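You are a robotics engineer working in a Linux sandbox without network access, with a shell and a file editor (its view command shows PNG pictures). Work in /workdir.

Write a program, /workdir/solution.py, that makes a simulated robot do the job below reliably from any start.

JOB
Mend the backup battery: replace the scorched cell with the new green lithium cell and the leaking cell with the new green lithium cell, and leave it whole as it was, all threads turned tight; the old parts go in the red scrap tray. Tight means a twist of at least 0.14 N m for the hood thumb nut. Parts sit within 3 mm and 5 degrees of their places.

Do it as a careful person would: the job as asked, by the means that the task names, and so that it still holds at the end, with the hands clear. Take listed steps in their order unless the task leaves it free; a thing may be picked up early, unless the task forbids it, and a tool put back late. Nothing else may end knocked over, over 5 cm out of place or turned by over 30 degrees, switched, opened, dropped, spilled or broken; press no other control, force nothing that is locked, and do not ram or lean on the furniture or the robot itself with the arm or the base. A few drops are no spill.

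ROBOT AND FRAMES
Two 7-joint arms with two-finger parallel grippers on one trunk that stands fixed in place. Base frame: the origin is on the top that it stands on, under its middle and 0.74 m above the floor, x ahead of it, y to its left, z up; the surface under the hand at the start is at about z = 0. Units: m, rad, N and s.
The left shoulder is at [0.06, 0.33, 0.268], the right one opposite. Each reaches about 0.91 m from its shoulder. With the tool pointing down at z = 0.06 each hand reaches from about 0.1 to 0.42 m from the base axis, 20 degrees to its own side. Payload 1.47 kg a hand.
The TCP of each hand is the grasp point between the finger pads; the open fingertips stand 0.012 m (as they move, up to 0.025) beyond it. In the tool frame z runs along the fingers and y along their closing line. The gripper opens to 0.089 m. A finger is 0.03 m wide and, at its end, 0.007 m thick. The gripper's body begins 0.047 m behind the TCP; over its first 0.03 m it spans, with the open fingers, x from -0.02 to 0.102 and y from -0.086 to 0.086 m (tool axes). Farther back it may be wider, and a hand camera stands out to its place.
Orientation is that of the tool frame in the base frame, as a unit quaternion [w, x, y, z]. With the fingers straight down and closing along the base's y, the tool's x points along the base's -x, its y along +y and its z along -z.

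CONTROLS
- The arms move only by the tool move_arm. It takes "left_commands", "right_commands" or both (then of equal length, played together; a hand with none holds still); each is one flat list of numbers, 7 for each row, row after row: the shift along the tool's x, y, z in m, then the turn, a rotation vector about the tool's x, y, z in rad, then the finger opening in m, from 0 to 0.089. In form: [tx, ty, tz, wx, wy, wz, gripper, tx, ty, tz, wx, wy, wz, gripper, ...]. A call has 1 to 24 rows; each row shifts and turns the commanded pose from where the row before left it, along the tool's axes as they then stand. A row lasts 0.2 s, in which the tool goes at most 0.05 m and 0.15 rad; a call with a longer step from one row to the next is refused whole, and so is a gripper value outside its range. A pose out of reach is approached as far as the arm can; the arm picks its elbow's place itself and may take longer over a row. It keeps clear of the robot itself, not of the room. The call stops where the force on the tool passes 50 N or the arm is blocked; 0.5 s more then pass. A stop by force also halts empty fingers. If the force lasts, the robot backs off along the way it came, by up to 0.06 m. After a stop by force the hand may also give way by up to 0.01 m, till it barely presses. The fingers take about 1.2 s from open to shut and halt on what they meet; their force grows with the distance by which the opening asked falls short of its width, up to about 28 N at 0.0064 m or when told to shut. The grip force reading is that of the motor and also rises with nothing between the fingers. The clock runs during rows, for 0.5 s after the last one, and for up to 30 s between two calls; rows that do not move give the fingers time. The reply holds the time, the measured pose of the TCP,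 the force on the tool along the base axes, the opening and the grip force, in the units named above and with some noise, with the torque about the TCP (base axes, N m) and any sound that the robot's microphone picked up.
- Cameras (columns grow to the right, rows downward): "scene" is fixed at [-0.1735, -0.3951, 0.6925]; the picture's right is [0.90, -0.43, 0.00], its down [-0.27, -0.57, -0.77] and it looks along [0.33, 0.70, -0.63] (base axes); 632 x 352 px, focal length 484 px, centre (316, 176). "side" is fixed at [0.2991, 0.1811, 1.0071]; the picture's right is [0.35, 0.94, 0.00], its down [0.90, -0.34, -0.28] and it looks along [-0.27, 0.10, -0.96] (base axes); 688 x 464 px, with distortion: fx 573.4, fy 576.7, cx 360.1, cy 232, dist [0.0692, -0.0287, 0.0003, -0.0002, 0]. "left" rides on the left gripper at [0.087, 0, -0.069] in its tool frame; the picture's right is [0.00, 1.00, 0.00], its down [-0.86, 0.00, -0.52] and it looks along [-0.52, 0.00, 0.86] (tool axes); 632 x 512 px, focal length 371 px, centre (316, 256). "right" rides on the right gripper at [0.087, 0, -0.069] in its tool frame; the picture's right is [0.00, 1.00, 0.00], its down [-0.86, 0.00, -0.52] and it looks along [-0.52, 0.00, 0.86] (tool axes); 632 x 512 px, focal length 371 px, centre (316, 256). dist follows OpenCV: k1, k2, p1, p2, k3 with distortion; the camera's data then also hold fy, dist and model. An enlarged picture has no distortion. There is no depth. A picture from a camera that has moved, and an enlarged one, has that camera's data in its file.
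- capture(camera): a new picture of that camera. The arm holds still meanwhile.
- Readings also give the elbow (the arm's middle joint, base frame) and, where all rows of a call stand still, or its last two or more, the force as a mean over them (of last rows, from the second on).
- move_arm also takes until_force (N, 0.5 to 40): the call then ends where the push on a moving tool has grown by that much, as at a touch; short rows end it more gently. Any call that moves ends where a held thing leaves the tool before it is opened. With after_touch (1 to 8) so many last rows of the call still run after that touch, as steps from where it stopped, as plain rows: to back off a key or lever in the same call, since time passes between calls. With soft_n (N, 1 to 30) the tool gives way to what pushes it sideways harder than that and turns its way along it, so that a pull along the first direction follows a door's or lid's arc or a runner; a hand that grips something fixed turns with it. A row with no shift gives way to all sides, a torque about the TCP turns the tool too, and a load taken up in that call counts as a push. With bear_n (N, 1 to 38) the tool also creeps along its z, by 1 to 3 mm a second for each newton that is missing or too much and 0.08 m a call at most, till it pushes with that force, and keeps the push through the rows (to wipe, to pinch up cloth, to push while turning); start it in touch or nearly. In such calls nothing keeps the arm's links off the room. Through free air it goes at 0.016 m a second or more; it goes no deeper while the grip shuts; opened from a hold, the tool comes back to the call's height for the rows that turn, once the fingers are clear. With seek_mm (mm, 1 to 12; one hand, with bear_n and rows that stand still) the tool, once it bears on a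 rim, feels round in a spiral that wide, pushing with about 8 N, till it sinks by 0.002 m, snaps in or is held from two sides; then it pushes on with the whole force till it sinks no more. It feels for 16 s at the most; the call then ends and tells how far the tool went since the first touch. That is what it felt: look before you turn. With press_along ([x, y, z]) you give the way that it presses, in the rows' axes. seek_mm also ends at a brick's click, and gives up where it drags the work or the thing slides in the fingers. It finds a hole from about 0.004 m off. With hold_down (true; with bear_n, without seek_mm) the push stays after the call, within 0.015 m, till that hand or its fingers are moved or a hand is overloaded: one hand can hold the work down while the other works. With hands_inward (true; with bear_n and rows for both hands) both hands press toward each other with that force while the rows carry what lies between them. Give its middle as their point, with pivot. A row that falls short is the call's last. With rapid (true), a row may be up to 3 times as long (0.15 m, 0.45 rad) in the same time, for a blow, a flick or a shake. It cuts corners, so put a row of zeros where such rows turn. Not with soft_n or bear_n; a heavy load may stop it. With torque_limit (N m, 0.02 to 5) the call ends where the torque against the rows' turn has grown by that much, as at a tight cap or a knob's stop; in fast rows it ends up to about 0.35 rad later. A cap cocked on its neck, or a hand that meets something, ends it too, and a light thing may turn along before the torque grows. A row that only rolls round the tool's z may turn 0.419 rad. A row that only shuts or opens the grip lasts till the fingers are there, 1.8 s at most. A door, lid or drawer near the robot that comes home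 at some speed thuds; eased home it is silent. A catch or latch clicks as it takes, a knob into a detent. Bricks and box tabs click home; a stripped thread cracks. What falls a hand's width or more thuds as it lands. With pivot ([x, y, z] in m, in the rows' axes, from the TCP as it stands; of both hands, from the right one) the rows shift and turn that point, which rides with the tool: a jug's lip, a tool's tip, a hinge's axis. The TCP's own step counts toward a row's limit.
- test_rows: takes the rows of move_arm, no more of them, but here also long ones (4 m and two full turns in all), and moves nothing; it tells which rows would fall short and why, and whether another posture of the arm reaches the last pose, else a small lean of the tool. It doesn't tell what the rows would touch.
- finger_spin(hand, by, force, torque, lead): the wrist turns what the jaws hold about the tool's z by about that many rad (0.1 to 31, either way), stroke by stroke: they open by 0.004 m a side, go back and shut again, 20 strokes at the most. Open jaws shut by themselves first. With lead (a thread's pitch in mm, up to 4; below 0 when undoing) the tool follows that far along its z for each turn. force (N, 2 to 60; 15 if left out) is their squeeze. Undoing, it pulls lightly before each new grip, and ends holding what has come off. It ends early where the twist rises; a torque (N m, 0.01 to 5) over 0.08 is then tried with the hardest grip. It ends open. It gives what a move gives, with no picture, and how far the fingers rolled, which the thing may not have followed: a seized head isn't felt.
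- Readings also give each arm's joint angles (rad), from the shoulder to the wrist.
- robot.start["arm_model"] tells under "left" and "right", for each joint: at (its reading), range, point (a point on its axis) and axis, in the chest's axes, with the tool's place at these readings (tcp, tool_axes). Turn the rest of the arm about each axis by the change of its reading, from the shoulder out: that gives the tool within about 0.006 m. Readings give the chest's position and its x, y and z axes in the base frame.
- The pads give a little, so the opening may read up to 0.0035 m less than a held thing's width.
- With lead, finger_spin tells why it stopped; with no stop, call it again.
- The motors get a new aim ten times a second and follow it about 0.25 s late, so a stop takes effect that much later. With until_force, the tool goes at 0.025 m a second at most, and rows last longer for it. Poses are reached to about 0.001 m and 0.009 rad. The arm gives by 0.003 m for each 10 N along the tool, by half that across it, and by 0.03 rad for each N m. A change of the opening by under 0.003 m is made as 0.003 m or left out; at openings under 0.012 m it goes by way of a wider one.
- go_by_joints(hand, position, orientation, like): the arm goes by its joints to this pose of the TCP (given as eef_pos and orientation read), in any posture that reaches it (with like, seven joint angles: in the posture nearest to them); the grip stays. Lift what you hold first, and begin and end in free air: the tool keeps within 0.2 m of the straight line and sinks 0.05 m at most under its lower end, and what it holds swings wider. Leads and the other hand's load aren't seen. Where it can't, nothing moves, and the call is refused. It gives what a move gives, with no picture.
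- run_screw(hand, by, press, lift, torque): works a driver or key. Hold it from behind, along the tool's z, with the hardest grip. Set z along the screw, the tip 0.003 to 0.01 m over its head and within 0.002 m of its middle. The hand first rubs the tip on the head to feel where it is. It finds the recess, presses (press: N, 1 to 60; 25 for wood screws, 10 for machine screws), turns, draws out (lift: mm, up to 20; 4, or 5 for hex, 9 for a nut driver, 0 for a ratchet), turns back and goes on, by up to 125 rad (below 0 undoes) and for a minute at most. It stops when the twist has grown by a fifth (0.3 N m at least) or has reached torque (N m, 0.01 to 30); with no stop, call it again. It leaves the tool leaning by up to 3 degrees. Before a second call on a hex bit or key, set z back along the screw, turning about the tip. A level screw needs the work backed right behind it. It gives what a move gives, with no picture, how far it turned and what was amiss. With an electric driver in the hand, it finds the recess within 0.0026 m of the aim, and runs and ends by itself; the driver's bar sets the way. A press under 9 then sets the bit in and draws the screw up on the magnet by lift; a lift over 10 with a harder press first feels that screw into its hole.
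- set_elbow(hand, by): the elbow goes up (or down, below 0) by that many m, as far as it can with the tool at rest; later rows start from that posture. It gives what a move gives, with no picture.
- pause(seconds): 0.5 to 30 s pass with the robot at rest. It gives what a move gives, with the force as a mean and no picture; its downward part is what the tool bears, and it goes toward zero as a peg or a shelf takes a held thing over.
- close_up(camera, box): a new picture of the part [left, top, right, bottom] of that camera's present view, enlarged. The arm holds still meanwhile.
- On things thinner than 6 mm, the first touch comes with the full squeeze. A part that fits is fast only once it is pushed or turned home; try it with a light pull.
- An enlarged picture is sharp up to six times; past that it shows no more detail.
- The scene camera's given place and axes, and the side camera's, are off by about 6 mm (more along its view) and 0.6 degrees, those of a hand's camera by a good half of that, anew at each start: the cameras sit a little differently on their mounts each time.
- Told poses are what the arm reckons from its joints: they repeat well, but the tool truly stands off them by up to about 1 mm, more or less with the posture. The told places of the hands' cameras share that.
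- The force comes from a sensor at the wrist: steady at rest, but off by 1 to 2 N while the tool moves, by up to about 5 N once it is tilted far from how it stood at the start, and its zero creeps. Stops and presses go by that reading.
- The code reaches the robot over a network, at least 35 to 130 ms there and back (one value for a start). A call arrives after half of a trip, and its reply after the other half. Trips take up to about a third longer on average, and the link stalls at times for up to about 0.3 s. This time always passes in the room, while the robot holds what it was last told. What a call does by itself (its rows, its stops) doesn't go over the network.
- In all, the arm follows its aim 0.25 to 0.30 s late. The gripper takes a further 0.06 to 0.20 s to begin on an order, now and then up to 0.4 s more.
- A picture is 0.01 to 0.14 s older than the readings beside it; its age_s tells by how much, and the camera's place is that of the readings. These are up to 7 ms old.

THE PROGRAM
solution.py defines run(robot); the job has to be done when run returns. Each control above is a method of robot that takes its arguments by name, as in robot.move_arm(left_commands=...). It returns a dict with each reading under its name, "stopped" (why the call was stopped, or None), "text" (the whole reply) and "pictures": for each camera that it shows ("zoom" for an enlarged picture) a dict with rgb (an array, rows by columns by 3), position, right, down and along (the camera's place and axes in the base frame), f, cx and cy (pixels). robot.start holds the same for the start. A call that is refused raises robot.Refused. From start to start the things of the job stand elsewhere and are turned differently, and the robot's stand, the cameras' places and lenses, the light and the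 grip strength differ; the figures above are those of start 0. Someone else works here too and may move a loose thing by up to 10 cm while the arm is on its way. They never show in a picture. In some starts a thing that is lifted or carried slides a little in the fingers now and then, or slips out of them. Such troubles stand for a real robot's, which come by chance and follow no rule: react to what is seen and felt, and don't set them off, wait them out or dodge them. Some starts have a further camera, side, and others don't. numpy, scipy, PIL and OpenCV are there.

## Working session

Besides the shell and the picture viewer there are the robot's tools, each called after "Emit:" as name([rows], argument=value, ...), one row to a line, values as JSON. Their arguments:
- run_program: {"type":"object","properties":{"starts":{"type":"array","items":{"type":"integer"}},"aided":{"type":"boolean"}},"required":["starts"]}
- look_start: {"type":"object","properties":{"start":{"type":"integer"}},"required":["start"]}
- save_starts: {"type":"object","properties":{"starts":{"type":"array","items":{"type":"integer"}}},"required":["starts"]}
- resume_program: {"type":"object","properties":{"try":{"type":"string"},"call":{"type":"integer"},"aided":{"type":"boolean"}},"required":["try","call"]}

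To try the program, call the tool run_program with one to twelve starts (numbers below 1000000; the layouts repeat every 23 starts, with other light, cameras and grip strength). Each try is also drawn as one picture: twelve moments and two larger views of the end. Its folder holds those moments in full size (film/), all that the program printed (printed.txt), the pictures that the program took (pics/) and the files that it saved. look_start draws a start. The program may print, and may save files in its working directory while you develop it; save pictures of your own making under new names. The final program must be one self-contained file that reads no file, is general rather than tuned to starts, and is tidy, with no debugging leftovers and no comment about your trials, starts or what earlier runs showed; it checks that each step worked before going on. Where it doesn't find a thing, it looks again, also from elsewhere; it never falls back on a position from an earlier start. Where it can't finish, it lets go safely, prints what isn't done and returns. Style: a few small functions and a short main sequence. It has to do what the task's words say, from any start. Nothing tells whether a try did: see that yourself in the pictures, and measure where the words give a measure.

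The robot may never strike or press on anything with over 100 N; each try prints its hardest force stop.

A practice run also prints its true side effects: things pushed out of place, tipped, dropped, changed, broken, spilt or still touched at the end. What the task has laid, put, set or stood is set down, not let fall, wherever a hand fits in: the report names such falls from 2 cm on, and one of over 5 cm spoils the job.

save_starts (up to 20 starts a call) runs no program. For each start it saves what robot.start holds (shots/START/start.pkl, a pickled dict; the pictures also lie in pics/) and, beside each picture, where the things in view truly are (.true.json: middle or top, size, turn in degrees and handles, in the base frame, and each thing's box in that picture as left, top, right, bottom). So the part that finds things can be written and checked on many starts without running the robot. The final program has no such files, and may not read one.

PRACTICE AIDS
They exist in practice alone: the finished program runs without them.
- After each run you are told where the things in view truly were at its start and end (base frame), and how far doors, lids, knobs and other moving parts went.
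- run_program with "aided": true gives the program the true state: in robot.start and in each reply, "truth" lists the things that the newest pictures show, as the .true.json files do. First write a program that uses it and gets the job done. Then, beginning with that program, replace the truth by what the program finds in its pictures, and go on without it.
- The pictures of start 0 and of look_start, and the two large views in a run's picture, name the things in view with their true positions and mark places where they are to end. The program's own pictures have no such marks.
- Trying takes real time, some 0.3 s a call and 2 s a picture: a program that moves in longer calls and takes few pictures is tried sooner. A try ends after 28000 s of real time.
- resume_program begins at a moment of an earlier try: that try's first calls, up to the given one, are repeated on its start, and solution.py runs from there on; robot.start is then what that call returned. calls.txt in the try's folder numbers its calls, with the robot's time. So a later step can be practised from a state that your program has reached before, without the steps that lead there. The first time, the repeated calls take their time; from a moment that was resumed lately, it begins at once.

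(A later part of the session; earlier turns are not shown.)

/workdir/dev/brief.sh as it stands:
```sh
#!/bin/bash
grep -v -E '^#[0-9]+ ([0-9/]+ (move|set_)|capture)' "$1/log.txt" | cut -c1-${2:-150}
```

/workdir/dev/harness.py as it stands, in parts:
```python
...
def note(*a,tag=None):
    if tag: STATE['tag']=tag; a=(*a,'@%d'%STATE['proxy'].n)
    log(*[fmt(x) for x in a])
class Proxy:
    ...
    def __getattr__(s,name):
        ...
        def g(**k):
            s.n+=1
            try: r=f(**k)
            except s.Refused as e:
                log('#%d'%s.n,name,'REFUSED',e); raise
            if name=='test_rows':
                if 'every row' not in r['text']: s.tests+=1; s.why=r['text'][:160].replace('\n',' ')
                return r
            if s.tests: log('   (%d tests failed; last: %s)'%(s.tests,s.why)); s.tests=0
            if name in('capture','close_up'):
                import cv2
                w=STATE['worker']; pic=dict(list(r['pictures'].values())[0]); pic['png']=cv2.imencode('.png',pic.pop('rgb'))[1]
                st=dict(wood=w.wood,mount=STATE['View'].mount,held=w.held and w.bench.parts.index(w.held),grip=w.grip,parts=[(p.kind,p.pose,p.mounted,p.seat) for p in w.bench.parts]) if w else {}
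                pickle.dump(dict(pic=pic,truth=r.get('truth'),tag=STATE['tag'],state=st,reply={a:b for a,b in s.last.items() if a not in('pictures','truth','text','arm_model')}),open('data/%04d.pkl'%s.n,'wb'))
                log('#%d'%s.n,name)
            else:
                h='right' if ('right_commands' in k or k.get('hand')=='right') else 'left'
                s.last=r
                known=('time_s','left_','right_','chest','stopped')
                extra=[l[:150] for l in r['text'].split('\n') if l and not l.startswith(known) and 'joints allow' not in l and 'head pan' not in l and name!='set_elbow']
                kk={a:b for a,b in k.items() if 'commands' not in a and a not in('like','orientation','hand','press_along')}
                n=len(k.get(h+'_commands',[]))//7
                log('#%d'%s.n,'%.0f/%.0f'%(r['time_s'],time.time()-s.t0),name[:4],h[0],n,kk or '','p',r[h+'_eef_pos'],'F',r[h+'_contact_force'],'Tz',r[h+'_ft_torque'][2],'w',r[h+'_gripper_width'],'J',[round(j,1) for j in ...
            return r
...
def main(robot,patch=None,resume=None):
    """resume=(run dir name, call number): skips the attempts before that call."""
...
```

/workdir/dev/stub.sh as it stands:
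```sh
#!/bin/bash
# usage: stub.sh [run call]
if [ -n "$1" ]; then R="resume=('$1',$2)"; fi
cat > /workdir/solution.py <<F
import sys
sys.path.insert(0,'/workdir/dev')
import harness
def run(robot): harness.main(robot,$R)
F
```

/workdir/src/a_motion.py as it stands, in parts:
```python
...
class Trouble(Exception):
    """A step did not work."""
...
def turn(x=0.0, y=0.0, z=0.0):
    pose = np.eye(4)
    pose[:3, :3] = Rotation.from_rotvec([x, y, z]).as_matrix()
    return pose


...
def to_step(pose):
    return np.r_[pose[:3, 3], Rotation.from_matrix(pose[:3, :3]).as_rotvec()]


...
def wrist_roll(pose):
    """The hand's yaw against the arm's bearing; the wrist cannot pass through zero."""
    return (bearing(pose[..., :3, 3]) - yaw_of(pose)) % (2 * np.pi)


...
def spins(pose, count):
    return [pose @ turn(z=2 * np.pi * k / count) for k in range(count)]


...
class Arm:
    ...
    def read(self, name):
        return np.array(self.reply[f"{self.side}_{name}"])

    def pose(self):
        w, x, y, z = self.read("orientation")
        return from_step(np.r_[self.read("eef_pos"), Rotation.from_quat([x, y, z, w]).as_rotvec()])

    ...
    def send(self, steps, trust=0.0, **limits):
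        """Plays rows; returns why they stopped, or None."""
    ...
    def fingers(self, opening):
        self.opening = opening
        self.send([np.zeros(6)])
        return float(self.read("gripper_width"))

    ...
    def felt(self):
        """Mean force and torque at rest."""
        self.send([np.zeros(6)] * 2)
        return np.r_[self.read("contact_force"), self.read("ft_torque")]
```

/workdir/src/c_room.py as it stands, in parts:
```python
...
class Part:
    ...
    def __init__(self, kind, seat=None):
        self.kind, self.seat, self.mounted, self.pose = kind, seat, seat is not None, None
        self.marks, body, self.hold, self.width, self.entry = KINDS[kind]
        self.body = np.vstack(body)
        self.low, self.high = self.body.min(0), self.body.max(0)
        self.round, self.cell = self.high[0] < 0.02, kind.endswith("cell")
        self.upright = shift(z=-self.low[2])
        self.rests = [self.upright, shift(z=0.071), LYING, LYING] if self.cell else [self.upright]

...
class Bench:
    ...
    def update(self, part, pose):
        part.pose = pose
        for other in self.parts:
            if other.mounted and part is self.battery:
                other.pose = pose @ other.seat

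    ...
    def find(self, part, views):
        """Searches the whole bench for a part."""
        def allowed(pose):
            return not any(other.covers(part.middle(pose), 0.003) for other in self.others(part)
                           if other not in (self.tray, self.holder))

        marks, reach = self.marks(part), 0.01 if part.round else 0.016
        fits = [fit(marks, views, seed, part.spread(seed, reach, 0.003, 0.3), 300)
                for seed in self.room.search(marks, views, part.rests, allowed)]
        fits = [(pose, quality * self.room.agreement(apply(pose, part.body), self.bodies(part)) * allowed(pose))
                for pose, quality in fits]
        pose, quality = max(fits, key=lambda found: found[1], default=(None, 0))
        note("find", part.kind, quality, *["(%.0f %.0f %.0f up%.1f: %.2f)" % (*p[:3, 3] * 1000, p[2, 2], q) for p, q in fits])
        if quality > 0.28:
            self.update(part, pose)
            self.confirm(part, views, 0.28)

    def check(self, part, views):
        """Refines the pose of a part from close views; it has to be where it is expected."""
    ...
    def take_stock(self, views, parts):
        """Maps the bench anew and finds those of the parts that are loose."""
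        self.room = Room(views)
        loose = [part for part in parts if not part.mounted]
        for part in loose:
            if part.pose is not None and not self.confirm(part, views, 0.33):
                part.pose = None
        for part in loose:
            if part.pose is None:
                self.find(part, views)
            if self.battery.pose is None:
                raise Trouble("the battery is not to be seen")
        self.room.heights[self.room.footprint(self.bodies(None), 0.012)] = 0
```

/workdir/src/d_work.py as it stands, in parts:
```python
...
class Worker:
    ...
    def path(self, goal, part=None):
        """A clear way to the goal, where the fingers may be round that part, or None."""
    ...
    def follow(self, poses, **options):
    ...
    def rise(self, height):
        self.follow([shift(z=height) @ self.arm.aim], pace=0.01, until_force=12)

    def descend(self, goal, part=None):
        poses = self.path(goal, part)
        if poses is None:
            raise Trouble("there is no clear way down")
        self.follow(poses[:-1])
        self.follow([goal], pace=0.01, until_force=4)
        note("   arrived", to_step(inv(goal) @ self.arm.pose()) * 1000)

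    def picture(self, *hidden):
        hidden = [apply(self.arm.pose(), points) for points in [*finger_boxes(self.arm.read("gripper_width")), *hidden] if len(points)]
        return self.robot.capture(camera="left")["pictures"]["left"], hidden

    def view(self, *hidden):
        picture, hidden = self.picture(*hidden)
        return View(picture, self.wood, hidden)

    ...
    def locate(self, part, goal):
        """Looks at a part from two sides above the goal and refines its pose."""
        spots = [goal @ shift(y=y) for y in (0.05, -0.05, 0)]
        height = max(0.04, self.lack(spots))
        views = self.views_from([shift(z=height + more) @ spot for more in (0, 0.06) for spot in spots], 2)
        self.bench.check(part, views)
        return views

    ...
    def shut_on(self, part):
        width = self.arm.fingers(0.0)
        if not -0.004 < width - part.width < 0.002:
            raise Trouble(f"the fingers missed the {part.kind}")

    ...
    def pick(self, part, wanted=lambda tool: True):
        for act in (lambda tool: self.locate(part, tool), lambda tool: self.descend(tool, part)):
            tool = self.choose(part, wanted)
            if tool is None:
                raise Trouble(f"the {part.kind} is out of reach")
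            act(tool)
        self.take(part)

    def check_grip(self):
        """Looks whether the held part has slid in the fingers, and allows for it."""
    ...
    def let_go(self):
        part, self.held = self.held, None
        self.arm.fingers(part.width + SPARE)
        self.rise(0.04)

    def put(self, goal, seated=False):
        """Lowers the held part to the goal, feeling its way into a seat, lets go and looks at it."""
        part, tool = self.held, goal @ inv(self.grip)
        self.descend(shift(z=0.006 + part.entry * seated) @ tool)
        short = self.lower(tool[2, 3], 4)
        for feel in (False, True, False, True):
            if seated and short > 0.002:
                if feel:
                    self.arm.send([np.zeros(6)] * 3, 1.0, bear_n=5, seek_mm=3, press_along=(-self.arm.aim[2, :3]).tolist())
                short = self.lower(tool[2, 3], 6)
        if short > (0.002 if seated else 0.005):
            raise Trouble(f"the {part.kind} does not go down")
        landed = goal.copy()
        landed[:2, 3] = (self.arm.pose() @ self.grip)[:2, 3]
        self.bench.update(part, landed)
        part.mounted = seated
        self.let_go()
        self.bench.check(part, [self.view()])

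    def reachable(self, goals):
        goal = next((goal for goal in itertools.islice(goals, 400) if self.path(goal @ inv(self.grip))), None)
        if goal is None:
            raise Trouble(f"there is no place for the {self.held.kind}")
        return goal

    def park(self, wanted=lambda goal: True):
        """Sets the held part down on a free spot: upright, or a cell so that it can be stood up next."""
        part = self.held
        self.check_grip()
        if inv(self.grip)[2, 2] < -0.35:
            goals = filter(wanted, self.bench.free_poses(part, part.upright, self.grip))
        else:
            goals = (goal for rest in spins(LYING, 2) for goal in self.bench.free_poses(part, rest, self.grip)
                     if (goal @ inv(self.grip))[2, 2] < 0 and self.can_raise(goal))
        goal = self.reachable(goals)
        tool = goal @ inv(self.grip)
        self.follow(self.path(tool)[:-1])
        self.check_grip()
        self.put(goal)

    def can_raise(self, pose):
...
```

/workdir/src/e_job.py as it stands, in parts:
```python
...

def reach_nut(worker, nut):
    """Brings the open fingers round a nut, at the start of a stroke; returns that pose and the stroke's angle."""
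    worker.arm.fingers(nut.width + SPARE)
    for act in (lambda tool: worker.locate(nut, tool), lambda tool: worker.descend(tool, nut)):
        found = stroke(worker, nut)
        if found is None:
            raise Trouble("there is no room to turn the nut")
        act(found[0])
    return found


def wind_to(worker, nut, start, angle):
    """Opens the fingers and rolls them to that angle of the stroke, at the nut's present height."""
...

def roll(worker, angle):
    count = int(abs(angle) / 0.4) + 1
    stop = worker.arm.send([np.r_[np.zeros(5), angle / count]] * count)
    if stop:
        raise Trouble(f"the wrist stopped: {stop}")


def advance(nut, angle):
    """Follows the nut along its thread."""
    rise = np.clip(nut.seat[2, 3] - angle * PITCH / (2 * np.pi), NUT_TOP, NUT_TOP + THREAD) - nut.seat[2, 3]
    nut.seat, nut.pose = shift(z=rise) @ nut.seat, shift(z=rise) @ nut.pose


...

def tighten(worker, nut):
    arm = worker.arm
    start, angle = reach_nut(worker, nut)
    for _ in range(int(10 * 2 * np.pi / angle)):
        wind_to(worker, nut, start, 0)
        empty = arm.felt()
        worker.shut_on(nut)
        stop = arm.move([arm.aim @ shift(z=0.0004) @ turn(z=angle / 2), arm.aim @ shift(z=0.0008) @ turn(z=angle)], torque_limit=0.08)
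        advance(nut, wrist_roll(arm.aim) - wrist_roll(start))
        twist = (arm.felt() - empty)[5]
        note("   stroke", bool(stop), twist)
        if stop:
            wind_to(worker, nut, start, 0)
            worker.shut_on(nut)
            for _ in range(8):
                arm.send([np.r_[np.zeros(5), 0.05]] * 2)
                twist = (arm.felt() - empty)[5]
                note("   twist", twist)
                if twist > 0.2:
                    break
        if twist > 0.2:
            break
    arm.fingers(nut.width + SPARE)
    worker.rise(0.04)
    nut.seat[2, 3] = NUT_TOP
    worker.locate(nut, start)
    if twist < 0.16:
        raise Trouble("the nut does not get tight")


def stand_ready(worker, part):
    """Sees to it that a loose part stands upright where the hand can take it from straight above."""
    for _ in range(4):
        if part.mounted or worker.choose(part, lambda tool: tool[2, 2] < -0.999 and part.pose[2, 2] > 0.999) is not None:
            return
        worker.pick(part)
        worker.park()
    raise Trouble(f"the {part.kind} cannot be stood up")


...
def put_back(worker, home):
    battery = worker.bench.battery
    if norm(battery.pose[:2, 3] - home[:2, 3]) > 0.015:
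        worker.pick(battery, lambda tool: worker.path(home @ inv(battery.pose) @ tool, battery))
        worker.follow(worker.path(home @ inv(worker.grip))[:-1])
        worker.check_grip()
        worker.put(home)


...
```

View /workdir/runs/021_start10/film.png

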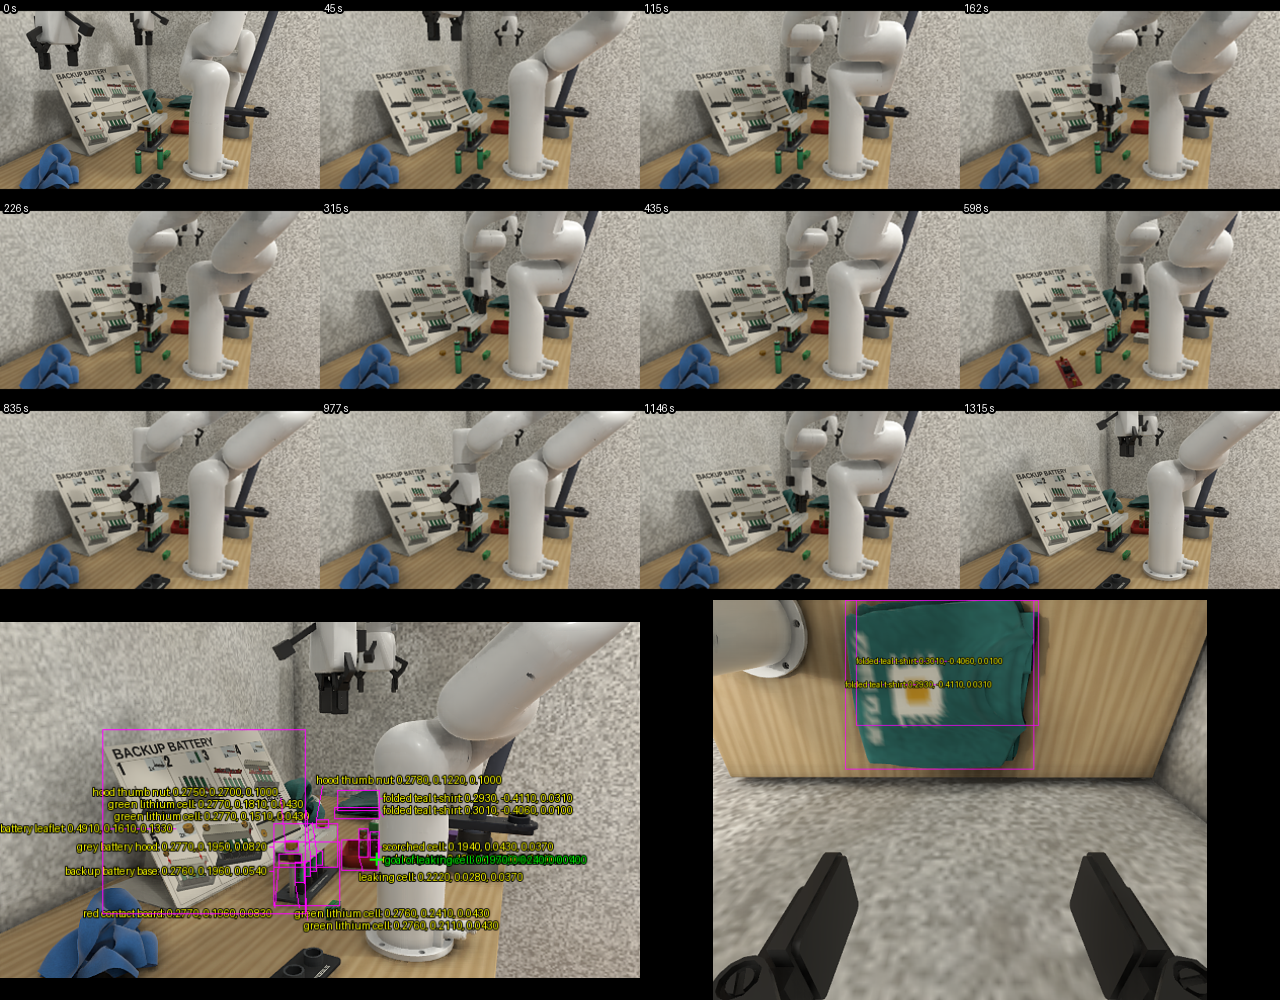

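```bash
cd /workdir; awk '/===== tighten nut 0 @699/,/===== mount nut 0 @845/' runs/021_start10/log.txt | sed 's/ J \[\([^]]*\), \([^],]*\)\]/ J7 \2/' | cut -c1-190 | tail -72
```

```text
#788 964/187 move l 1  p [0.2743, 0.2695, 0.124] F [-0.3, 0.2, 0.0] Tz 0.0 w 0.0204 J7 1.3 
#789 969/193 move l 24 {'torque_limit': 0.08} p [0.2742, 0.2697, 0.1236] F [-2.8, -2.0, 0.8] Tz 0.02 w 0.0204 J7 -1.3 
#790 970/194 move l 2  p [0.2743, 0.2697, 0.1236] F [-2.6, -1.9, 0.9] Tz -0.01 w 0.0204 J7 -1.3 
   stroke False 0.010
#791 971/194 move l 1  p [0.2741, 0.2697, 0.1236] F [-0.4, 0.1, 0.0] Tz 0.0 w 0.0316 J7 -1.3 
#792 974/195 move l 8  p [0.2745, 0.2699, 0.1233] F [-0.3, 0.3, 0.2] Tz -0.02 w 0.0316 J7 1.3 
#793 974/195 move l 1  p [0.2744, 0.27, 0.1232] F [-0.4, 0.3, 0.1] Tz -0.02 w 0.0316 J7 1.3 
#794 976/196 move l 2  p [0.2744, 0.27, 0.1232] F [-0.4, 0.2, 0.0] Tz -0.02 w 0.0316 J7 1.3 
#795 977/196 move l 1  p [0.2742, 0.27, 0.1232] F [-1.4, 0.0, 0.3] Tz -0.02 w 0.0204 J7 1.3 
#796 984/203 move l 24 {'torque_limit': 0.08} p [0.2745, 0.2703, 0.1229] F [-0.7, 0.5, 0.1] Tz 0.02 w 0.0204 J7 -1.3 
#797 985/204 move l 2  p [0.2744, 0.2703, 0.1229] F [-0.4, -0.7, 0.5] Tz -0.05 w 0.0204 J7 -1.3 
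   stroke False -0.030
#798 986/205 move l 1  p [0.2743, 0.2702, 0.1228] F [-0.3, 0.2, 0.1] Tz -0.02 w 0.0316 J7 -1.3 
#799 988/205 move l 8  p [0.2748, 0.2702, 0.1231] F [-0.2, 0.1, 0.0] Tz -0.01 w 0.0316 J7 1.3 
#800 989/206 move l 1  p [0.2747, 0.2702, 0.123] F [-0.2, 0.1, 0.0] Tz -0.01 w 0.0316 J7 1.3 
#801 990/206 move l 2  p [0.2747, 0.2702, 0.123] F [-0.4, 0.2, -0.1] Tz -0.01 w 0.0316 J7 1.3 
#802 992/206 move l 1  p [0.2744, 0.2702, 0.123] F [-1.6, 0.3, 0.1] Tz -0.01 w 0.0204 J7 1.3 
#803 993/208 move l 24 {'torque_limit': 0.08} p [0.2745, 0.2702, 0.1229] F [-1.1, 0.1, 0.4] Tz -0.05 w 0.0204 J7 1.1 STOP stopped in row 3 (left hand): the torque grew by the amount asked; t
#804 994/208 move l 2  p [0.2745, 0.2702, 0.1229] F [0.0, -0.6, 0.2] Tz -0.05 w 0.0204 J7 1.1 
   stroke True -0.040
#805 995/209 move l 1  p [0.2745, 0.2702, 0.1229] F [-0.2, 0.3, 0.1] Tz 0.0 w 0.0316 J7 1.1 
#806 996/209 move l 1  p [0.2743, 0.2702, 0.1226] F [-0.3, 0.0, 0.1] Tz -0.01 w 0.0316 J7 1.3 
#807 997/209 move l 1  p [0.2742, 0.2702, 0.1224] F [-0.4, 0.1, 0.0] Tz -0.01 w 0.0316 J7 1.3 
#808 998/210 move l 1  p [0.2743, 0.2701, 0.1225] F [0.0, -0.3, 0.1] Tz -0.01 w 0.0221 J7 1.3 
#809 1000/210 move l 2  p [0.2743, 0.2701, 0.1224] F [0.3, -0.8, 0.0] Tz 0.01 w 0.0221 J7 1.2 
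#810 1001/211 move l 2  p [0.2743, 0.2701, 0.1224] F [0.3, -1.0, -0.1] Tz -0.05 w 0.0221 J7 1.2 
   twist -0.040
#811 1002/212 move l 2  p [0.2743, 0.2702, 0.1224] F [-0.8, 0.3, 0.2] Tz 0.05 w 0.0221 J7 1.2 
#812 1003/212 move l 2  p [0.2743, 0.2702, 0.1224] F [-0.4, 0.5, 0.0] Tz -0.03 w 0.0221 J7 1.2 
   twist -0.020
#813 1004/213 move l 2  p [0.2744, 0.2702, 0.1224] F [-0.4, 0.4, 0.0] Tz 0.05 w 0.0216 J7 1.1 
#814 1005/214 move l 2  p [0.2743, 0.2702, 0.1224] F [0.1, -0.2, 0.0] Tz -0.02 w 0.0216 J7 1.1 
   twist -0.010
#815 1006/214 move l 2  p [0.2744, 0.2702, 0.1224] F [-0.3, -0.1, 0.6] Tz 0.0 w 0.0211 J7 1.0 
#816 1007/215 move l 2  p [0.2742, 0.2703, 0.1221] F [0.4, -0.6, 0.1] Tz -0.03 w 0.0211 J7 1.0 
   twist -0.020
#817 1008/215 move l 2  p [0.2744, 0.2705, 0.1221] F [0.1, 0.5, 0.4] Tz 0.08 w 0.0204 J7 0.9 
#818 1009/216 move l 2  p [0.2744, 0.2705, 0.1221] F [0.9, 0.8, 0.1] Tz 0.05 w 0.0204 J7 0.9 
   twist 0.060
#819 1010/217 move l 2  p [0.2744, 0.2704, 0.1221] F [-0.1, 0.3, 0.4] Tz 0.13 w 0.0204 J7 0.8 
#820 1011/218 move l 2  p [0.2744, 0.2704, 0.1221] F [-0.1, 0.0, 0.1] Tz 0.05 w 0.0204 J7 0.8 
   twist 0.060
#821 1012/218 move l 2  p [0.2745, 0.2704, 0.1221] F [0.0, -0.3, 0.3] Tz 0.17 w 0.0204 J7 0.7 
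#822 1013/219 move l 2  p [0.2745, 0.2704, 0.1221] F [-0.1, 0.0, 0.3] Tz 0.07 w 0.0204 J7 0.7 
   twist 0.080
#823 1014/220 move l 2  p [0.2745, 0.2704, 0.1221] F [0.3, -0.2, 0.3] Tz 0.25 w 0.0204 J7 0.7 
#824 1015/220 move l 2  p [0.2745, 0.2704, 0.1221] F [-0.2, 0.8, 0.1] Tz 0.13 w 0.0204 J7 0.7 
   twist 0.140
#825 1016/221 move l 1  p [0.2745, 0.2704, 0.122] F [-0.3, 0.2, 0.0] Tz -0.01 w 0.0316 J7 0.6 
#826 1017/221 move l 2  p [0.2743, 0.2701, 0.1217] F [-0.2, 0.0, 0.2] Tz -0.01 w 0.0316 J7 1.3 
#827 1018/221 move l 1  p [0.2742, 0.2701, 0.1216] F [-0.2, 0.0, 0.2] Tz -0.01 w 0.0316 J7 1.3 
#828 1019/222 move l 2  p [0.2742, 0.2701, 0.1216] F [-0.3, 0.1, 0.2] Tz -0.01 w 0.0316 J7 1.3 
#829 1020/222 move l 1  p [0.2741, 0.2702, 0.1216] F [-0.8, 0.3, 0.5] Tz -0.01 w 0.0204 J7 1.3 
#830 1021/223 move l 24 {'torque_limit': 0.08} p [0.2741, 0.2702, 0.1216] F [-0.6, 0.6, 0.0] Tz -0.17 w 0.0204 J7 1.3 STOP stopped in row 2 (left hand): the torque grew by the amount asked; 
#831 1022/223 move l 2  p [0.2741, 0.2702, 0.1216] F [-0.8, -0.1, 0.0] Tz -0.11 w 0.0204 J7 1.3 
   stroke True -0.100
#832 1023/224 move l 1  p [0.2742, 0.2701, 0.1216] F [-0.1, 0.1, 0.1] Tz -0.01 w 0.0316 J7 1.3 
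#833 1024/224 move l 1  p [0.2742, 0.2701, 0.1216] F [-0.2, 0.2, 0.0] Tz 0.0 w 0.0316 J7 1.3 
#834 1025/224 move l 1  p [0.2742, 0.2701, 0.1216] F [-0.2, 0.1, 0.0] Tz -0.01 w 0.0316 J7 1.3 
#835 1026/225 move l 1  p [0.2742, 0.2701, 0.1227] F [-0.7, 0.4, 0.5] Tz -0.03 w 0.0204 J7 1.3 
#836 1028/226 move l 2  p [0.2742, 0.2702, 0.1226] F [-2.0, 0.2, 3.6] Tz 0.24 w 0.0204 J7 1.3 
#837 1028/226 move l 2  p [0.2742, 0.2701, 0.1226] F [-1.9, 1.1, 3.8] Tz 0.21 w 0.0204 J7 1.2 
   twist 0.220
#838 1030/227 move l 1  p [0.2742, 0.2705, 0.1219] F [-0.2, 0.1, 0.1] Tz -0.01 w 0.0376 J7 1.2 
#839 1032/228 move l 4 {'until_force': 12} p [0.274, 0.2705, 0.1618] F [-0.2, 0.2, -0.1] Tz -0.02 w 0.0376 J7 1.2 
#841 1034/228 move l 4  p [0.323, 0.2564, 0.1667] F [-0.3, 0.2, 0.1] Tz -0.01 w 0.0376 J7 1.3 
#842 capture
#844 1035/229 move l 5  p [0.2265, 0.2831, 0.1674] F [-0.1, 0.2, 0.0] Tz -0.01 w 0.0376 J7 1.3 
#845 capture
confirm battery 0.558 [0.5515 -0.2467 -0.6033] [0.2762 0.1961 -0.0000] -88.262
confirm nut 0.719 [-0.0500 -0.3161 -0.2476] [0.2739 0.2697 0.1067] -88.262
===== mount nut 0 @845
```

```bash
cd /workdir; cat > solution.py <<'E'
import sys
sys.path.insert(0,'/workdir/dev')
import harness, numpy as np
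def patch(G):
    mend=G['mend']
    def m(w):
        mend(w)
        nut=w.bench.nuts[0]; arm=w.arm
        start,angle=G['reach_nut'](w,nut)
        G['wind_to'](w,nut,start,0.9)
        e=arm.felt(); w.shut_on(nut); harness.note('shut',(arm.felt()-e)[5], arm.read('gripper_width'))
        def tr():
            r=w.robot.capture(camera='left')
            return [(t['name'][:8],t.get('turn',t.get('turned'))) for t in r['truth'] if 'nut' in t['name'] or 'base' in t['name']], r['truth']
        harness.note(tr()[1])
        for d,n in ((-0.07,9),(0.07,34)):
            for i in range(n):
                arm.send([np.r_[np.zeros(5),d]]); a=arm.read('ft_torque')[2]-e[5]
                t=(arm.felt()-e)[5]
                harness.note('roll',d,i,a,t,arm.read('gripper_width'), [(q['name'][:8],[v for k,v in q.items() if 'turn' in k or 'deg' in k]) for q in tr()[1] if 'nut' in q['name'] or 'base' in q['name']] if i%2==0 else '')
        arm.fingers(0.04); w.rise(0.04)
    G['mend']=m
def run(robot): harness.main(robot,patch,resume=('021_start10',1030))
E
```

```text
(no output)
```

Emit:
resume_program(try="021_start10", call=1030, aided=true)

```text
start 10: the program ran to its end; ended at 1340 s after 11 calls; force stops 0; side effects: none; picture: runs/022_start10/film.png
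truly, at the start (base frame, m): backup battery base middle [0.278, 0.198, 0.054], turned -88.0 degrees; green lithium cell middle [0.276, 0.243, 0.043], turned -88.0 degrees; green lithium cell middle [0.232, 0.414, 0.033], turned 15.0 degrees; green lithium cell middle [0.279, 0.183, 0.043], turned -88.0 degrees; green lithium cell middle [0.183, 0.368, 0.033], turned 21.0 degrees; red contact board middle [0.278, 0.198, 0.083], turned -88.0 degrees; grey battery hood middle [0.278, 0.198, 0.082], turned -88.0 degrees; hood thumb nut middle [0.275, 0.272, 0.1], turned -88.0 degrees; hood thumb nut middle [0.281, 0.124, 0.1], turned -88.0 degrees; scorched cell middle [0.277, 0.213, 0.043], turned -88.0 degrees; leaking cell middle [0.28, 0.153, 0.043], turned -88.0 degrees; red scrap tray top [0.197, 0.024, 0.004], turned 101.0 degrees; blue cloth middle [0.43, 0.525, 0.022], its own corners [[0.35, 0.565, 0.009], [0.375, 0.535, 0.001], [0.477, 0.426, 0.001], [0.423, 0.607, 0.006]], 21% lying open; battery leaflet middle [0.491, 0.161, 0.133], turned -98.0 degrees; new cell holder middle [0.166, 0.469, 0.01], turned -98.0 degrees; teal t-shirt middle [0.479, -0.183, 0.035], its own corners (two of the hem, then the upper outer ends) [[0.56, -0.187, 0.002], [0.484, -0.206, 0.001], [0.463, -0.084, 0.001], [0.54, -0.256, 0.003]], the middle of its top edge [0.387, -0.13, 0.002], 17% lying open
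truly, at the end (base frame, m): backup battery base middle [0.274, 0.196, 0.054], turned -92.0 degrees; green lithium cell middle [0.276, 0.241, 0.043], turned -92.0 degrees; green lithium cell middle [0.272, 0.151, 0.043], turned -94.0 degrees; green lithium cell middle [0.273, 0.182, 0.043], turned -92.0 degrees; green lithium cell middle [0.274, 0.211, 0.043], turned -97.0 degrees; red contact board middle [0.326, 0.186, 0.008], turned -92.0 degrees; grey battery hood middle [0.11, 0.19, 0.012], turned 24.0 degrees; hood thumb nut middle [0.332, 0.332, 0.007], turned 142.0 degrees; hood thumb nut middle [0.316, 0.059, 0.007], turned 73.0 degrees; scorched cell middle [0.193, 0.043, 0.037], turned -99.0 degrees; leaking cell middle [0.222, 0.028, 0.037], turned -30.0 degrees; red scrap tray top [0.197, 0.024, 0.004], turned 101.0 degrees; folded teal t-shirt middle [0.293, -0.411, 0.031], turned -89.0 degrees; six pole terminal middle [0.188, 0.302, 0.011], turned -92.0 degrees; folded teal t-shirt middle [0.301, -0.406, 0.01], turned -91.0 degrees; battery leaflet middle [0.491, 0.161, 0.133], turned -98.0 degrees
Not done: 'the battery is not where it was' and the steps after it.
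```

```bash
cd /workdir; wc -l runs/021_start10/calls.txt runs/022_start10/calls.txt; head -3 runs/021_start10/calls.txt; tail -3 runs/021_start10/calls.txt; tail -14 runs/022_start10/calls.txt; cat runs/022_start10/log.txt | cut -c1-200 | head -30; ls runs/022_start10 runs/022_start10/film
```

```text
 1031 runs/021_start10/calls.txt
 1041 runs/022_start10/calls.txt
 2072 total
1 3.7 s move_arm
2 4.5 s move_arm
3 4.6 s test_rows
1029 1313.5 s move_arm
1030 1313.5 s capture
1031 1315.4 s move_arm
1028 1323.4 s test_rows
1029 1325.0 s move_arm
1030 1325.1 s capture
1031 1326.4 s move_arm
1032 1326.5 s test_rows
1033 1326.6 s test_rows
1034 1326.7 s test_rows
1035 1332.2 s move_arm
1036 1336.0 s move_arm
1037 1336.1 s capture
1038 1336.3 s test_rows
1039 1338.1 s move_arm
1040 1338.2 s capture
1041 1340.0 s move_arm
#1031 1326/0 move l 1  p [0.1461, 0.1128, 0.0884] F [0.1, 0.4, -0.2] Tz -0.01 w 0.0379 J [1.7, -0.7, -0.6, 3.0, -0.5, 0.8, -2.1]  stops so far: 1
#1035 1332/2 move l 24  p [0.2496, 0.1969, 0.1618] F [0.2, 0.4, -0.3] Tz -0.02 w 0.0379 J [0.7, -0.9, -0.1, 2.9, -0.1, 1.1, -0.0]  stops so far: 1
#1036 1336/3 move l 16  p [0.323, 0.2561, 0.1621] F [0.3, 0.3, -0.2] Tz -0.02 w 0.0379 J [0.2, -0.6, 0.1, 2.8, 0.1, 1.0, 1.5]  stops so far: 1
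#1037 capture
#1039 1338/4 move l 6  p [0.2273, 0.2832, 0.1622] F [0.3, 0.3, -0.3] Tz -0.02 w 0.0379 J [0.2, -1.2, 0.1, 3.0, 0.1, 1.3, 1.5]  stops so far: 1
#1040 capture
confirm battery 0.230 [-3.01 1.55 -1.05] [0.2739 0.1971 -0.0004] -92.144
#1041 1340/5 move l 4  p [0.2274, 0.2832, 0.3403] F [0.3, 0.5, 0.1] Tz -0.01 w 0.0379 J [0.2, -1.1, 0.1, 2.5, 0.0, 1.7, 1.5]  stops so far: 1
runs/022_start10:
calls.txt
data
film
film.png
log.txt
pics
printed.txt
solution.py
source.py

runs/022_start10/film:
00_559s.png
01_623s.png
02_659s.png
03_732s.png
04_775s.png
05_860s.png
06_910s.png
07_1015s.png
08_1068s.png
09_1184s.png
10_1247s.png
11_1340s.png
```

View /workdir/runs/022_start10/film.png

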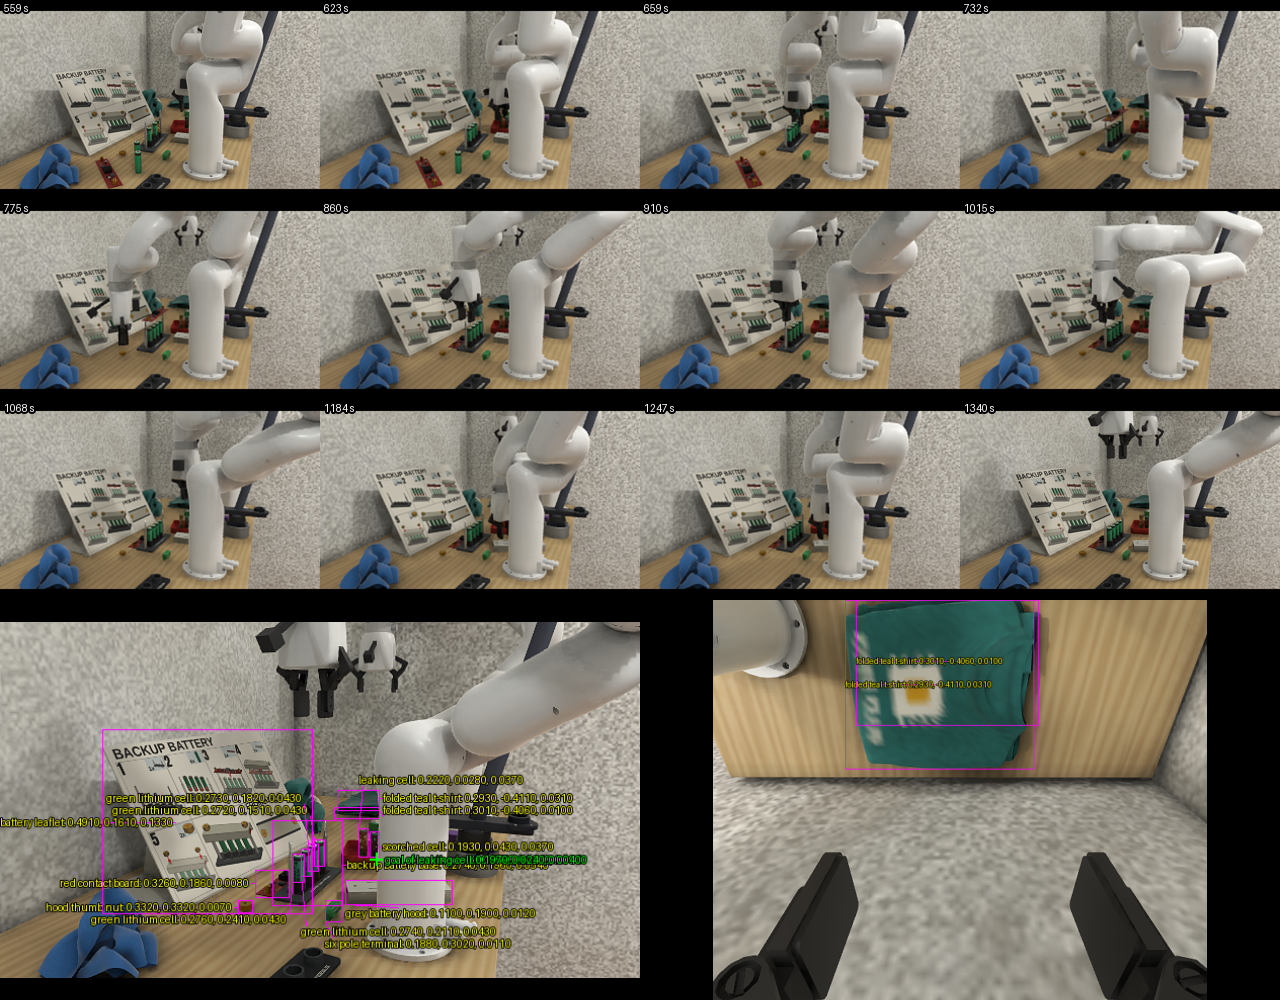

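```bash
cd /workdir; cat > solution.py <<'E'
import sys
sys.path.insert(0,'/workdir/dev')
import harness, numpy as np
def patch(G):
    def m(w):
        G['attempt'](w,G['Worker'].survey)
        nut=w.bench.nuts[0]; arm=w.arm
        start,angle=G['reach_nut'](w,nut)
        G['wind_to'](w,nut,start,1.2)
        e=arm.felt(); w.shut_on(nut); harness.note('shut',(arm.felt()-e)[5], arm.read('gripper_width'))
        def tr():
            return w.robot.capture(camera='left')['truth']
        harness.note([q for q in tr() if 'nut' in q['name']][0])
        for d,n in ((-0.07,16),(0.07,44)):
            for i in range(n):
                arm.send([np.r_[np.zeros(5),d]]); a=arm.read('ft_torque')[2]-e[5]
                t=(arm.felt()-e)[5]
                harness.note('roll',d,i,a,t,arm.read('gripper_width'), [(q['name'][:8],[v for k,v in q.items() if 'turn' in k or 'deg' in k]) for q in tr() if 'nut' in q['name'] or 'base' in q['name']] if i%2==1 else '')
        arm.fingers(0.04); w.rise(0.04)
    G['mend']=m
def run(robot): harness.main(robot,patch,resume=('020_start10',57))
E
```

```text
(no output)
```

Emit:
resume_program(try="020_start10", call=57, aided=true)

```text
start 10: the program ran to its end; ended at 223 s after 175 calls; force stops 0; side effects: none; picture: runs/023_start10/film.png
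truly, at the start (base frame, m): backup battery base middle [0.278, 0.198, 0.054], turned -88.0 degrees; green lithium cell middle [0.276, 0.243, 0.043], turned -88.0 degrees; green lithium cell middle [0.232, 0.414, 0.033], turned 15.0 degrees; green lithium cell middle [0.279, 0.183, 0.043], turned -88.0 degrees; green lithium cell middle [0.183, 0.368, 0.033], turned 21.0 degrees; red contact board middle [0.278, 0.198, 0.083], turned -88.0 degrees; grey battery hood middle [0.278, 0.198, 0.082], turned -88.0 degrees; hood thumb nut middle [0.275, 0.272, 0.1], turned -88.0 degrees; hood thumb nut middle [0.281, 0.124, 0.1], turned -88.0 degrees; scorched cell middle [0.277, 0.213, 0.043], turned -88.0 degrees; leaking cell middle [0.28, 0.153, 0.043], turned -88.0 degrees; red scrap tray top [0.197, 0.024, 0.004], turned 101.0 degrees; blue cloth middle [0.43, 0.525, 0.022], its own corners [[0.35, 0.565, 0.009], [0.375, 0.535, 0.001], [0.477, 0.426, 0.001], [0.423, 0.607, 0.006]], 21% lying open; battery leaflet middle [0.491, 0.161, 0.133], turned -98.0 degrees; new cell holder middle [0.166, 0.469, 0.01], turned -98.0 degrees; teal t-shirt middle [0.479, -0.183, 0.035], its own corners (two of the hem, then the upper outer ends) [[0.56, -0.187, 0.002], [0.484, -0.206, 0.001], [0.463, -0.084, 0.001], [0.54, -0.256, 0.003]], the middle of its top edge [0.387, -0.13, 0.002], 17% lying open
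truly, at the end (base frame, m): backup battery base middle [0.278, 0.198, 0.054], turned -88.0 degrees; green lithium cell middle [0.276, 0.243, 0.043], turned -88.0 degrees; green lithium cell middle [0.232, 0.414, 0.033], turned 15.0 degrees; green lithium cell middle [0.278, 0.183, 0.043], turned -88.0 degrees; green lithium cell middle [0.183, 0.368, 0.033], turned 21.0 degrees; red contact board middle [0.278, 0.198, 0.083], turned -88.0 degrees; grey battery hood middle [0.278, 0.198, 0.082], turned -88.0 degrees; hood thumb nut middle [0.275, 0.272, 0.1], turned -139.0 degrees; hood thumb nut middle [0.281, 0.124, 0.1], turned -88.0 degrees; scorched cell middle [0.277, 0.213, 0.043], turned -88.0 degrees; leaking cell middle [0.28, 0.153, 0.043], turned -88.0 degrees; red scrap tray top [0.197, 0.024, 0.004], turned 101.0 degrees; folded teal t-shirt middle [0.293, -0.411, 0.031], turned -89.0 degrees; six pole terminal middle [0.188, 0.302, 0.011], turned -92.0 degrees; battery leaflet middle [0.491, 0.161, 0.133], turned -98.0 degrees; folded teal t-shirt middle [0.301, -0.406, 0.01], turned -91.0 degrees
The battery is mended.
```

```bash
cd /workdir; dev/brief.sh runs/023_start10 250; grep -i -E 'sound|crack|click' runs/023_start10/log.txt | cut -c1-250
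```

```text
confirm battery 0.570 [-0.10 1.04 0.43] [0.2778 0.1983 0.0005] -87.545
confirm nut 0.723 [0.1743 -0.0044 0.3823] [0.2748 0.2722 0.1079] -87.545
   arrived [0.12 0.03 0.06 4.39 0.85 -1.85]
shut 0.010 [0.0221]
{'name': 'hood thumb nut', 'centre': [0.275, 0.272, 0.1], 'size': [0.022, 0.022, 0.013], 'yaw': -88.0, 'tilt': 0, 'foot_top_z': [0.094, 0.107]}
roll -0.070 0 -0.040 -0.010 [0.0221] 
roll -0.070 1 -0.030 -0.020 [0.0221] [('backup b', []), ('hood thu', []), ('hood thu', [])]
roll -0.070 2 -0.030 0.010 [0.0221] 
roll -0.070 3 -0.020 -0.010 [0.0221] [('backup b', []), ('hood thu', []), ('hood thu', [])]
roll -0.070 4 0.010 0.020 [0.0221] 
roll -0.070 5 -0.020 0.020 [0.0221] [('backup b', []), ('hood thu', []), ('hood thu', [])]
roll -0.070 6 0.020 -0.030 [0.0221] 
roll -0.070 7 0.020 0.000 [0.0221] [('backup b', []), ('hood thu', []), ('hood thu', [])]
roll -0.070 8 -0.020 0.010 [0.0221] 
roll -0.070 9 -0.010 -0.020 [0.0221] [('backup b', []), ('hood thu', []), ('hood thu', [])]
roll -0.070 10 0.030 0.000 [0.0221] 
roll -0.070 11 0.020 0.010 [0.0221] [('backup b', []), ('hood thu', []), ('hood thu', [])]
roll -0.070 12 -0.020 -0.020 [0.0221] 
roll -0.070 13 -0.010 0.000 [0.0221] [('backup b', []), ('hood thu', []), ('hood thu', [])]
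roll -0.070 14 0.010 0.010 [0.0221] 
roll -0.070 15 -0.030 0.000 [0.0221] [('backup b', []), ('hood thu', []), ('hood thu', [])]
roll 0.070 0 0.030 0.010 [0.0221] 
roll 0.070 1 0.030 0.020 [0.0221] [('backup b', []), ('hood thu', []), ('hood thu', [])]
roll 0.070 2 -0.010 0.000 [0.0221] 
roll 0.070 3 0.020 -0.010 [0.0221] [('backup b', []), ('hood thu', []), ('hood thu', [])]
roll 0.070 4 0.000 -0.020 [0.0221] 
roll 0.070 5 0.010 0.000 [0.0221] [('backup b', []), ('hood thu', []), ('hood thu', [])]
roll 0.070 6 0.000 -0.020 [0.0221] 
roll 0.070 7 0.020 0.010 [0.0221] [('backup b', []), ('hood thu', []), ('hood thu', [])]
roll 0.070 8 0.030 -0.010 [0.0221] 
roll 0.070 9 0.030 0.020 [0.0221] [('backup b', []), ('hood thu', []), ('hood thu', [])]
roll 0.070 10 0.040 0.030 [0.0221] 
roll 0.070 11 0.020 0.000 [0.0221] [('backup b', []), ('hood thu', []), ('hood thu', [])]
roll 0.070 12 0.040 0.020 [0.0221] 
roll 0.070 13 0.030 0.000 [0.0221] [('backup b', []), ('hood thu', []), ('hood thu', [])]
roll 0.070 14 0.040 0.020 [0.0221] 
roll 0.070 15 0.050 0.020 [0.0221] [('backup b', []), ('hood thu', []), ('hood thu', [])]
roll 0.070 16 0.060 0.030 [0.0221] 
roll 0.070 17 0.080 0.030 [0.0221] [('backup b', []), ('hood thu', []), ('hood thu', [])]
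roll 0.070 18 0.090 0.000 [0.0221] 
roll 0.070 19 0.060 0.040 [0.0221] [('backup b', []), ('hood thu', []), ('hood thu', [])]
roll 0.070 20 0.150 0.050 [0.0221] 
roll 0.070 21 0.220 0.070 [0.0221] [('backup b', []), ('hood thu', []), ('hood thu', [])]
roll 0.070 22 0.110 0.090 [0.0221] 
roll 0.070 23 0.200 0.080 [0.0221] [('backup b', []), ('hood thu', []), ('hood thu', [])]
roll 0.070 24 0.140 0.050 [0.0221] 
roll 0.070 25 0.100 0.040 [0.0216] [('backup b', []), ('hood thu', []), ('hood thu', [])]
roll 0.070 26 0.080 -0.070 [0.0216] 
roll 0.070 27 0.040 -0.070 [0.0211] [('backup b', []), ('hood thu', []), ('hood thu', [])]
roll 0.070 28 -0.030 -0.070 [0.0208] 
roll 0.070 29 0.150 0.040 [0.0204] [('backup b', []), ('hood thu', []), ('hood thu', [])]
roll 0.070 30 0.190 0.110 [0.0204] 
roll 0.070 31 0.240 0.150 [0.0204] [('backup b', []), ('hood thu', []), ('hood thu', [])]
roll 0.070 32 0.320 0.140 [0.0204] 
roll 0.070 33 0.340 0.120 [0.0204] [('backup b', []), ('hood thu', []), ('hood thu', [])]
roll 0.070 34 0.350 0.160 [0.0208] 
roll 0.070 35 0.330 0.130 [0.0208] [('backup b', []), ('hood thu', []), ('hood thu', [])]
roll 0.070 36 0.290 0.110 [0.0211] 
roll 0.070 37 0.250 0.190 [0.0216] [('backup b', []), ('hood thu', []), ('hood thu', [])]
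roll 0.070 38 0.230 0.210 [0.0216] 
roll 0.070 39 0.200 0.150 [0.0221] [('backup b', []), ('hood thu', []), ('hood thu', [])]
roll 0.070 40 0.170 0.120 [0.0221] 
roll 0.070 41 0.140 0.020 [0.0221] [('backup b', []), ('hood thu', []), ('hood thu', [])]
roll 0.070 42 0.100 0.050 [0.0216] 
roll 0.070 43 0.070 -0.040 [0.0216] [('backup b', []), ('hood thu', []), ('hood thu', [])]
```

```bash
cd /workdir; cat > dev/sub.py <<'E'
def sub(f,a,b,c=1):
    f={'a':'a_motion','b':'b_vision','c':'c_room','d':'d_work','e':'e_job'}.get(f,f); f='/workdir/src/%s.py'%f
    s=open(f).read(); assert s.count(a)>=1,(f,a); open(f,'w').write(s.replace(a,b) if c==0 else s.replace(a,b,c))
def between(f,a,b,new):
    f={'a':'a_motion','b':'b_vision','c':'c_room','d':'d_work','e':'e_job'}.get(f,f); f='/workdir/src/%s.py'%f
    s=open(f).read(); i=s.index(a); j=s.index(b,i+1) if b else len(s); open(f,'w').write(s[:i]+new+s[j:])
E
PYTHONPATH=dev python - <<'E'
from sub import *
between('e','def roll(worker, angle):','def advance','''def roll(worker, angle, **limit):
    """Rolls the wrist; tells whether the torque limit ended it."""
    count = int(abs(angle) / 0.4) + 1
    stop = worker.arm.send([np.r_[np.zeros(5), angle / count]] * count, **limit)
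    if stop and "torque grew" not in stop:
        raise Trouble(f"the wrist stopped: {stop}")
    return bool(stop)


''')
between('e','def tighten','def stand_ready','''def pull_tight(worker, nut, start, wanted):
    """Turns the nut on in small steps; tells whether two in a row met the wanted twist."""
    wind_to(worker, nut, start, 0)
    empty, twists = worker.arm.felt()[5], [0, 0]
    worker.shut_on(nut)
    while min(twists[-2:]) < wanted and len(twists) < 22:
        roll(worker, 0.075)
        twists.append(worker.arm.read("ft_torque")[2] - empty)
    note("   twists", np.array(twists[2:]))
    return min(twists[-2:]) >= wanted


def tighten(worker, nut):
    start, angle = reach_nut(worker, nut)
    wanted, tight = 0.22, False
    for _ in range(int(10 * 2 * np.pi / angle)):
        wind_to(worker, nut, start, 0)
        worker.shut_on(nut)
        seated = roll(worker, angle, torque_limit=0.12)
        advance(nut, wrist_roll(worker.arm.aim) - wrist_roll(start))
        if seated:
            tight, wanted = pull_tight(worker, nut, start, wanted), max(0.18, wanted - 0.01)
        if tight:
            break
    worker.arm.fingers(nut.width + SPARE)
    worker.rise(0.04)
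    if not tight:
        raise Trouble("the nut does not get tight")
    nut.seat[2, 3] = NUT_TOP
    worker.locate(nut, start)


''')
sub('e','''    worker.pick(part)
    seats = spins(part.seat, 12 if part.kind == "nut" else 2)
''','''    worker.pick(part, lambda tool: part.round or worker.path(battery.pose @ part.seat @ inv(part.pose) @ tool, battery))
    seats = spins(part.seat, {"nut": 12, "new cell": 2}.get(part.kind, 1))
''')
sub('d','''        self.let_go()
        self.bench.check(part, [self.view()])
''','''        self.let_go()
        if seated:
            self.locate(part, tool)
        else:
            self.bench.check(part, [self.view()])
''')
sub('c','''        self.kind, self.seat, self.mounted, self.pose = kind, seat, seat is not None, None
''','''        self.kind, self.seat, self.mounted = kind, seat, seat is not None
        self.pose = self.last = None
''')
sub('c','''                part.pose = None
''','''                part.pose, part.last = None, part.pose
''')
sub('c','''        if quality > 0.28:
            self.update(part, pose)
''','''        if quality > 0.28:
            reverse = part.last is not None and pose[:3, 0] @ part.last[:3, 0] < 0
            self.update(part, pose @ turn(z=np.pi * reverse))
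''')
sub('d','''        goal = self.reachable(goals)
        tool = goal @ inv(self.grip)
        self.follow(self.path(tool)[:-1])
        self.check_grip()
        self.put(goal)
''','''        goal = self.reachable(goals)
        self.approach(goal @ inv(self.grip))
        self.check_grip()
        self.put(goal)
''')
between('d','    def descend','    def picture','''    def approach(self, goal, part=None):
        poses = self.path(goal, part)
        if poses is None:
            raise Trouble("there is no clear way down")
        self.follow(poses[:-1])

    def descend(self, goal, part=None):
        self.approach(goal, part)
        self.follow([goal], pace=0.01, until_force=4)
        note("   arrived", to_step(inv(goal) @ self.arm.pose()) * 1000)

''')
sub('e','worker.follow(worker.path(home @ inv(worker.grip))[:-1])','worker.approach(home @ inv(worker.grip))')
E
dev/stub.sh
```

```text
(no output)
```

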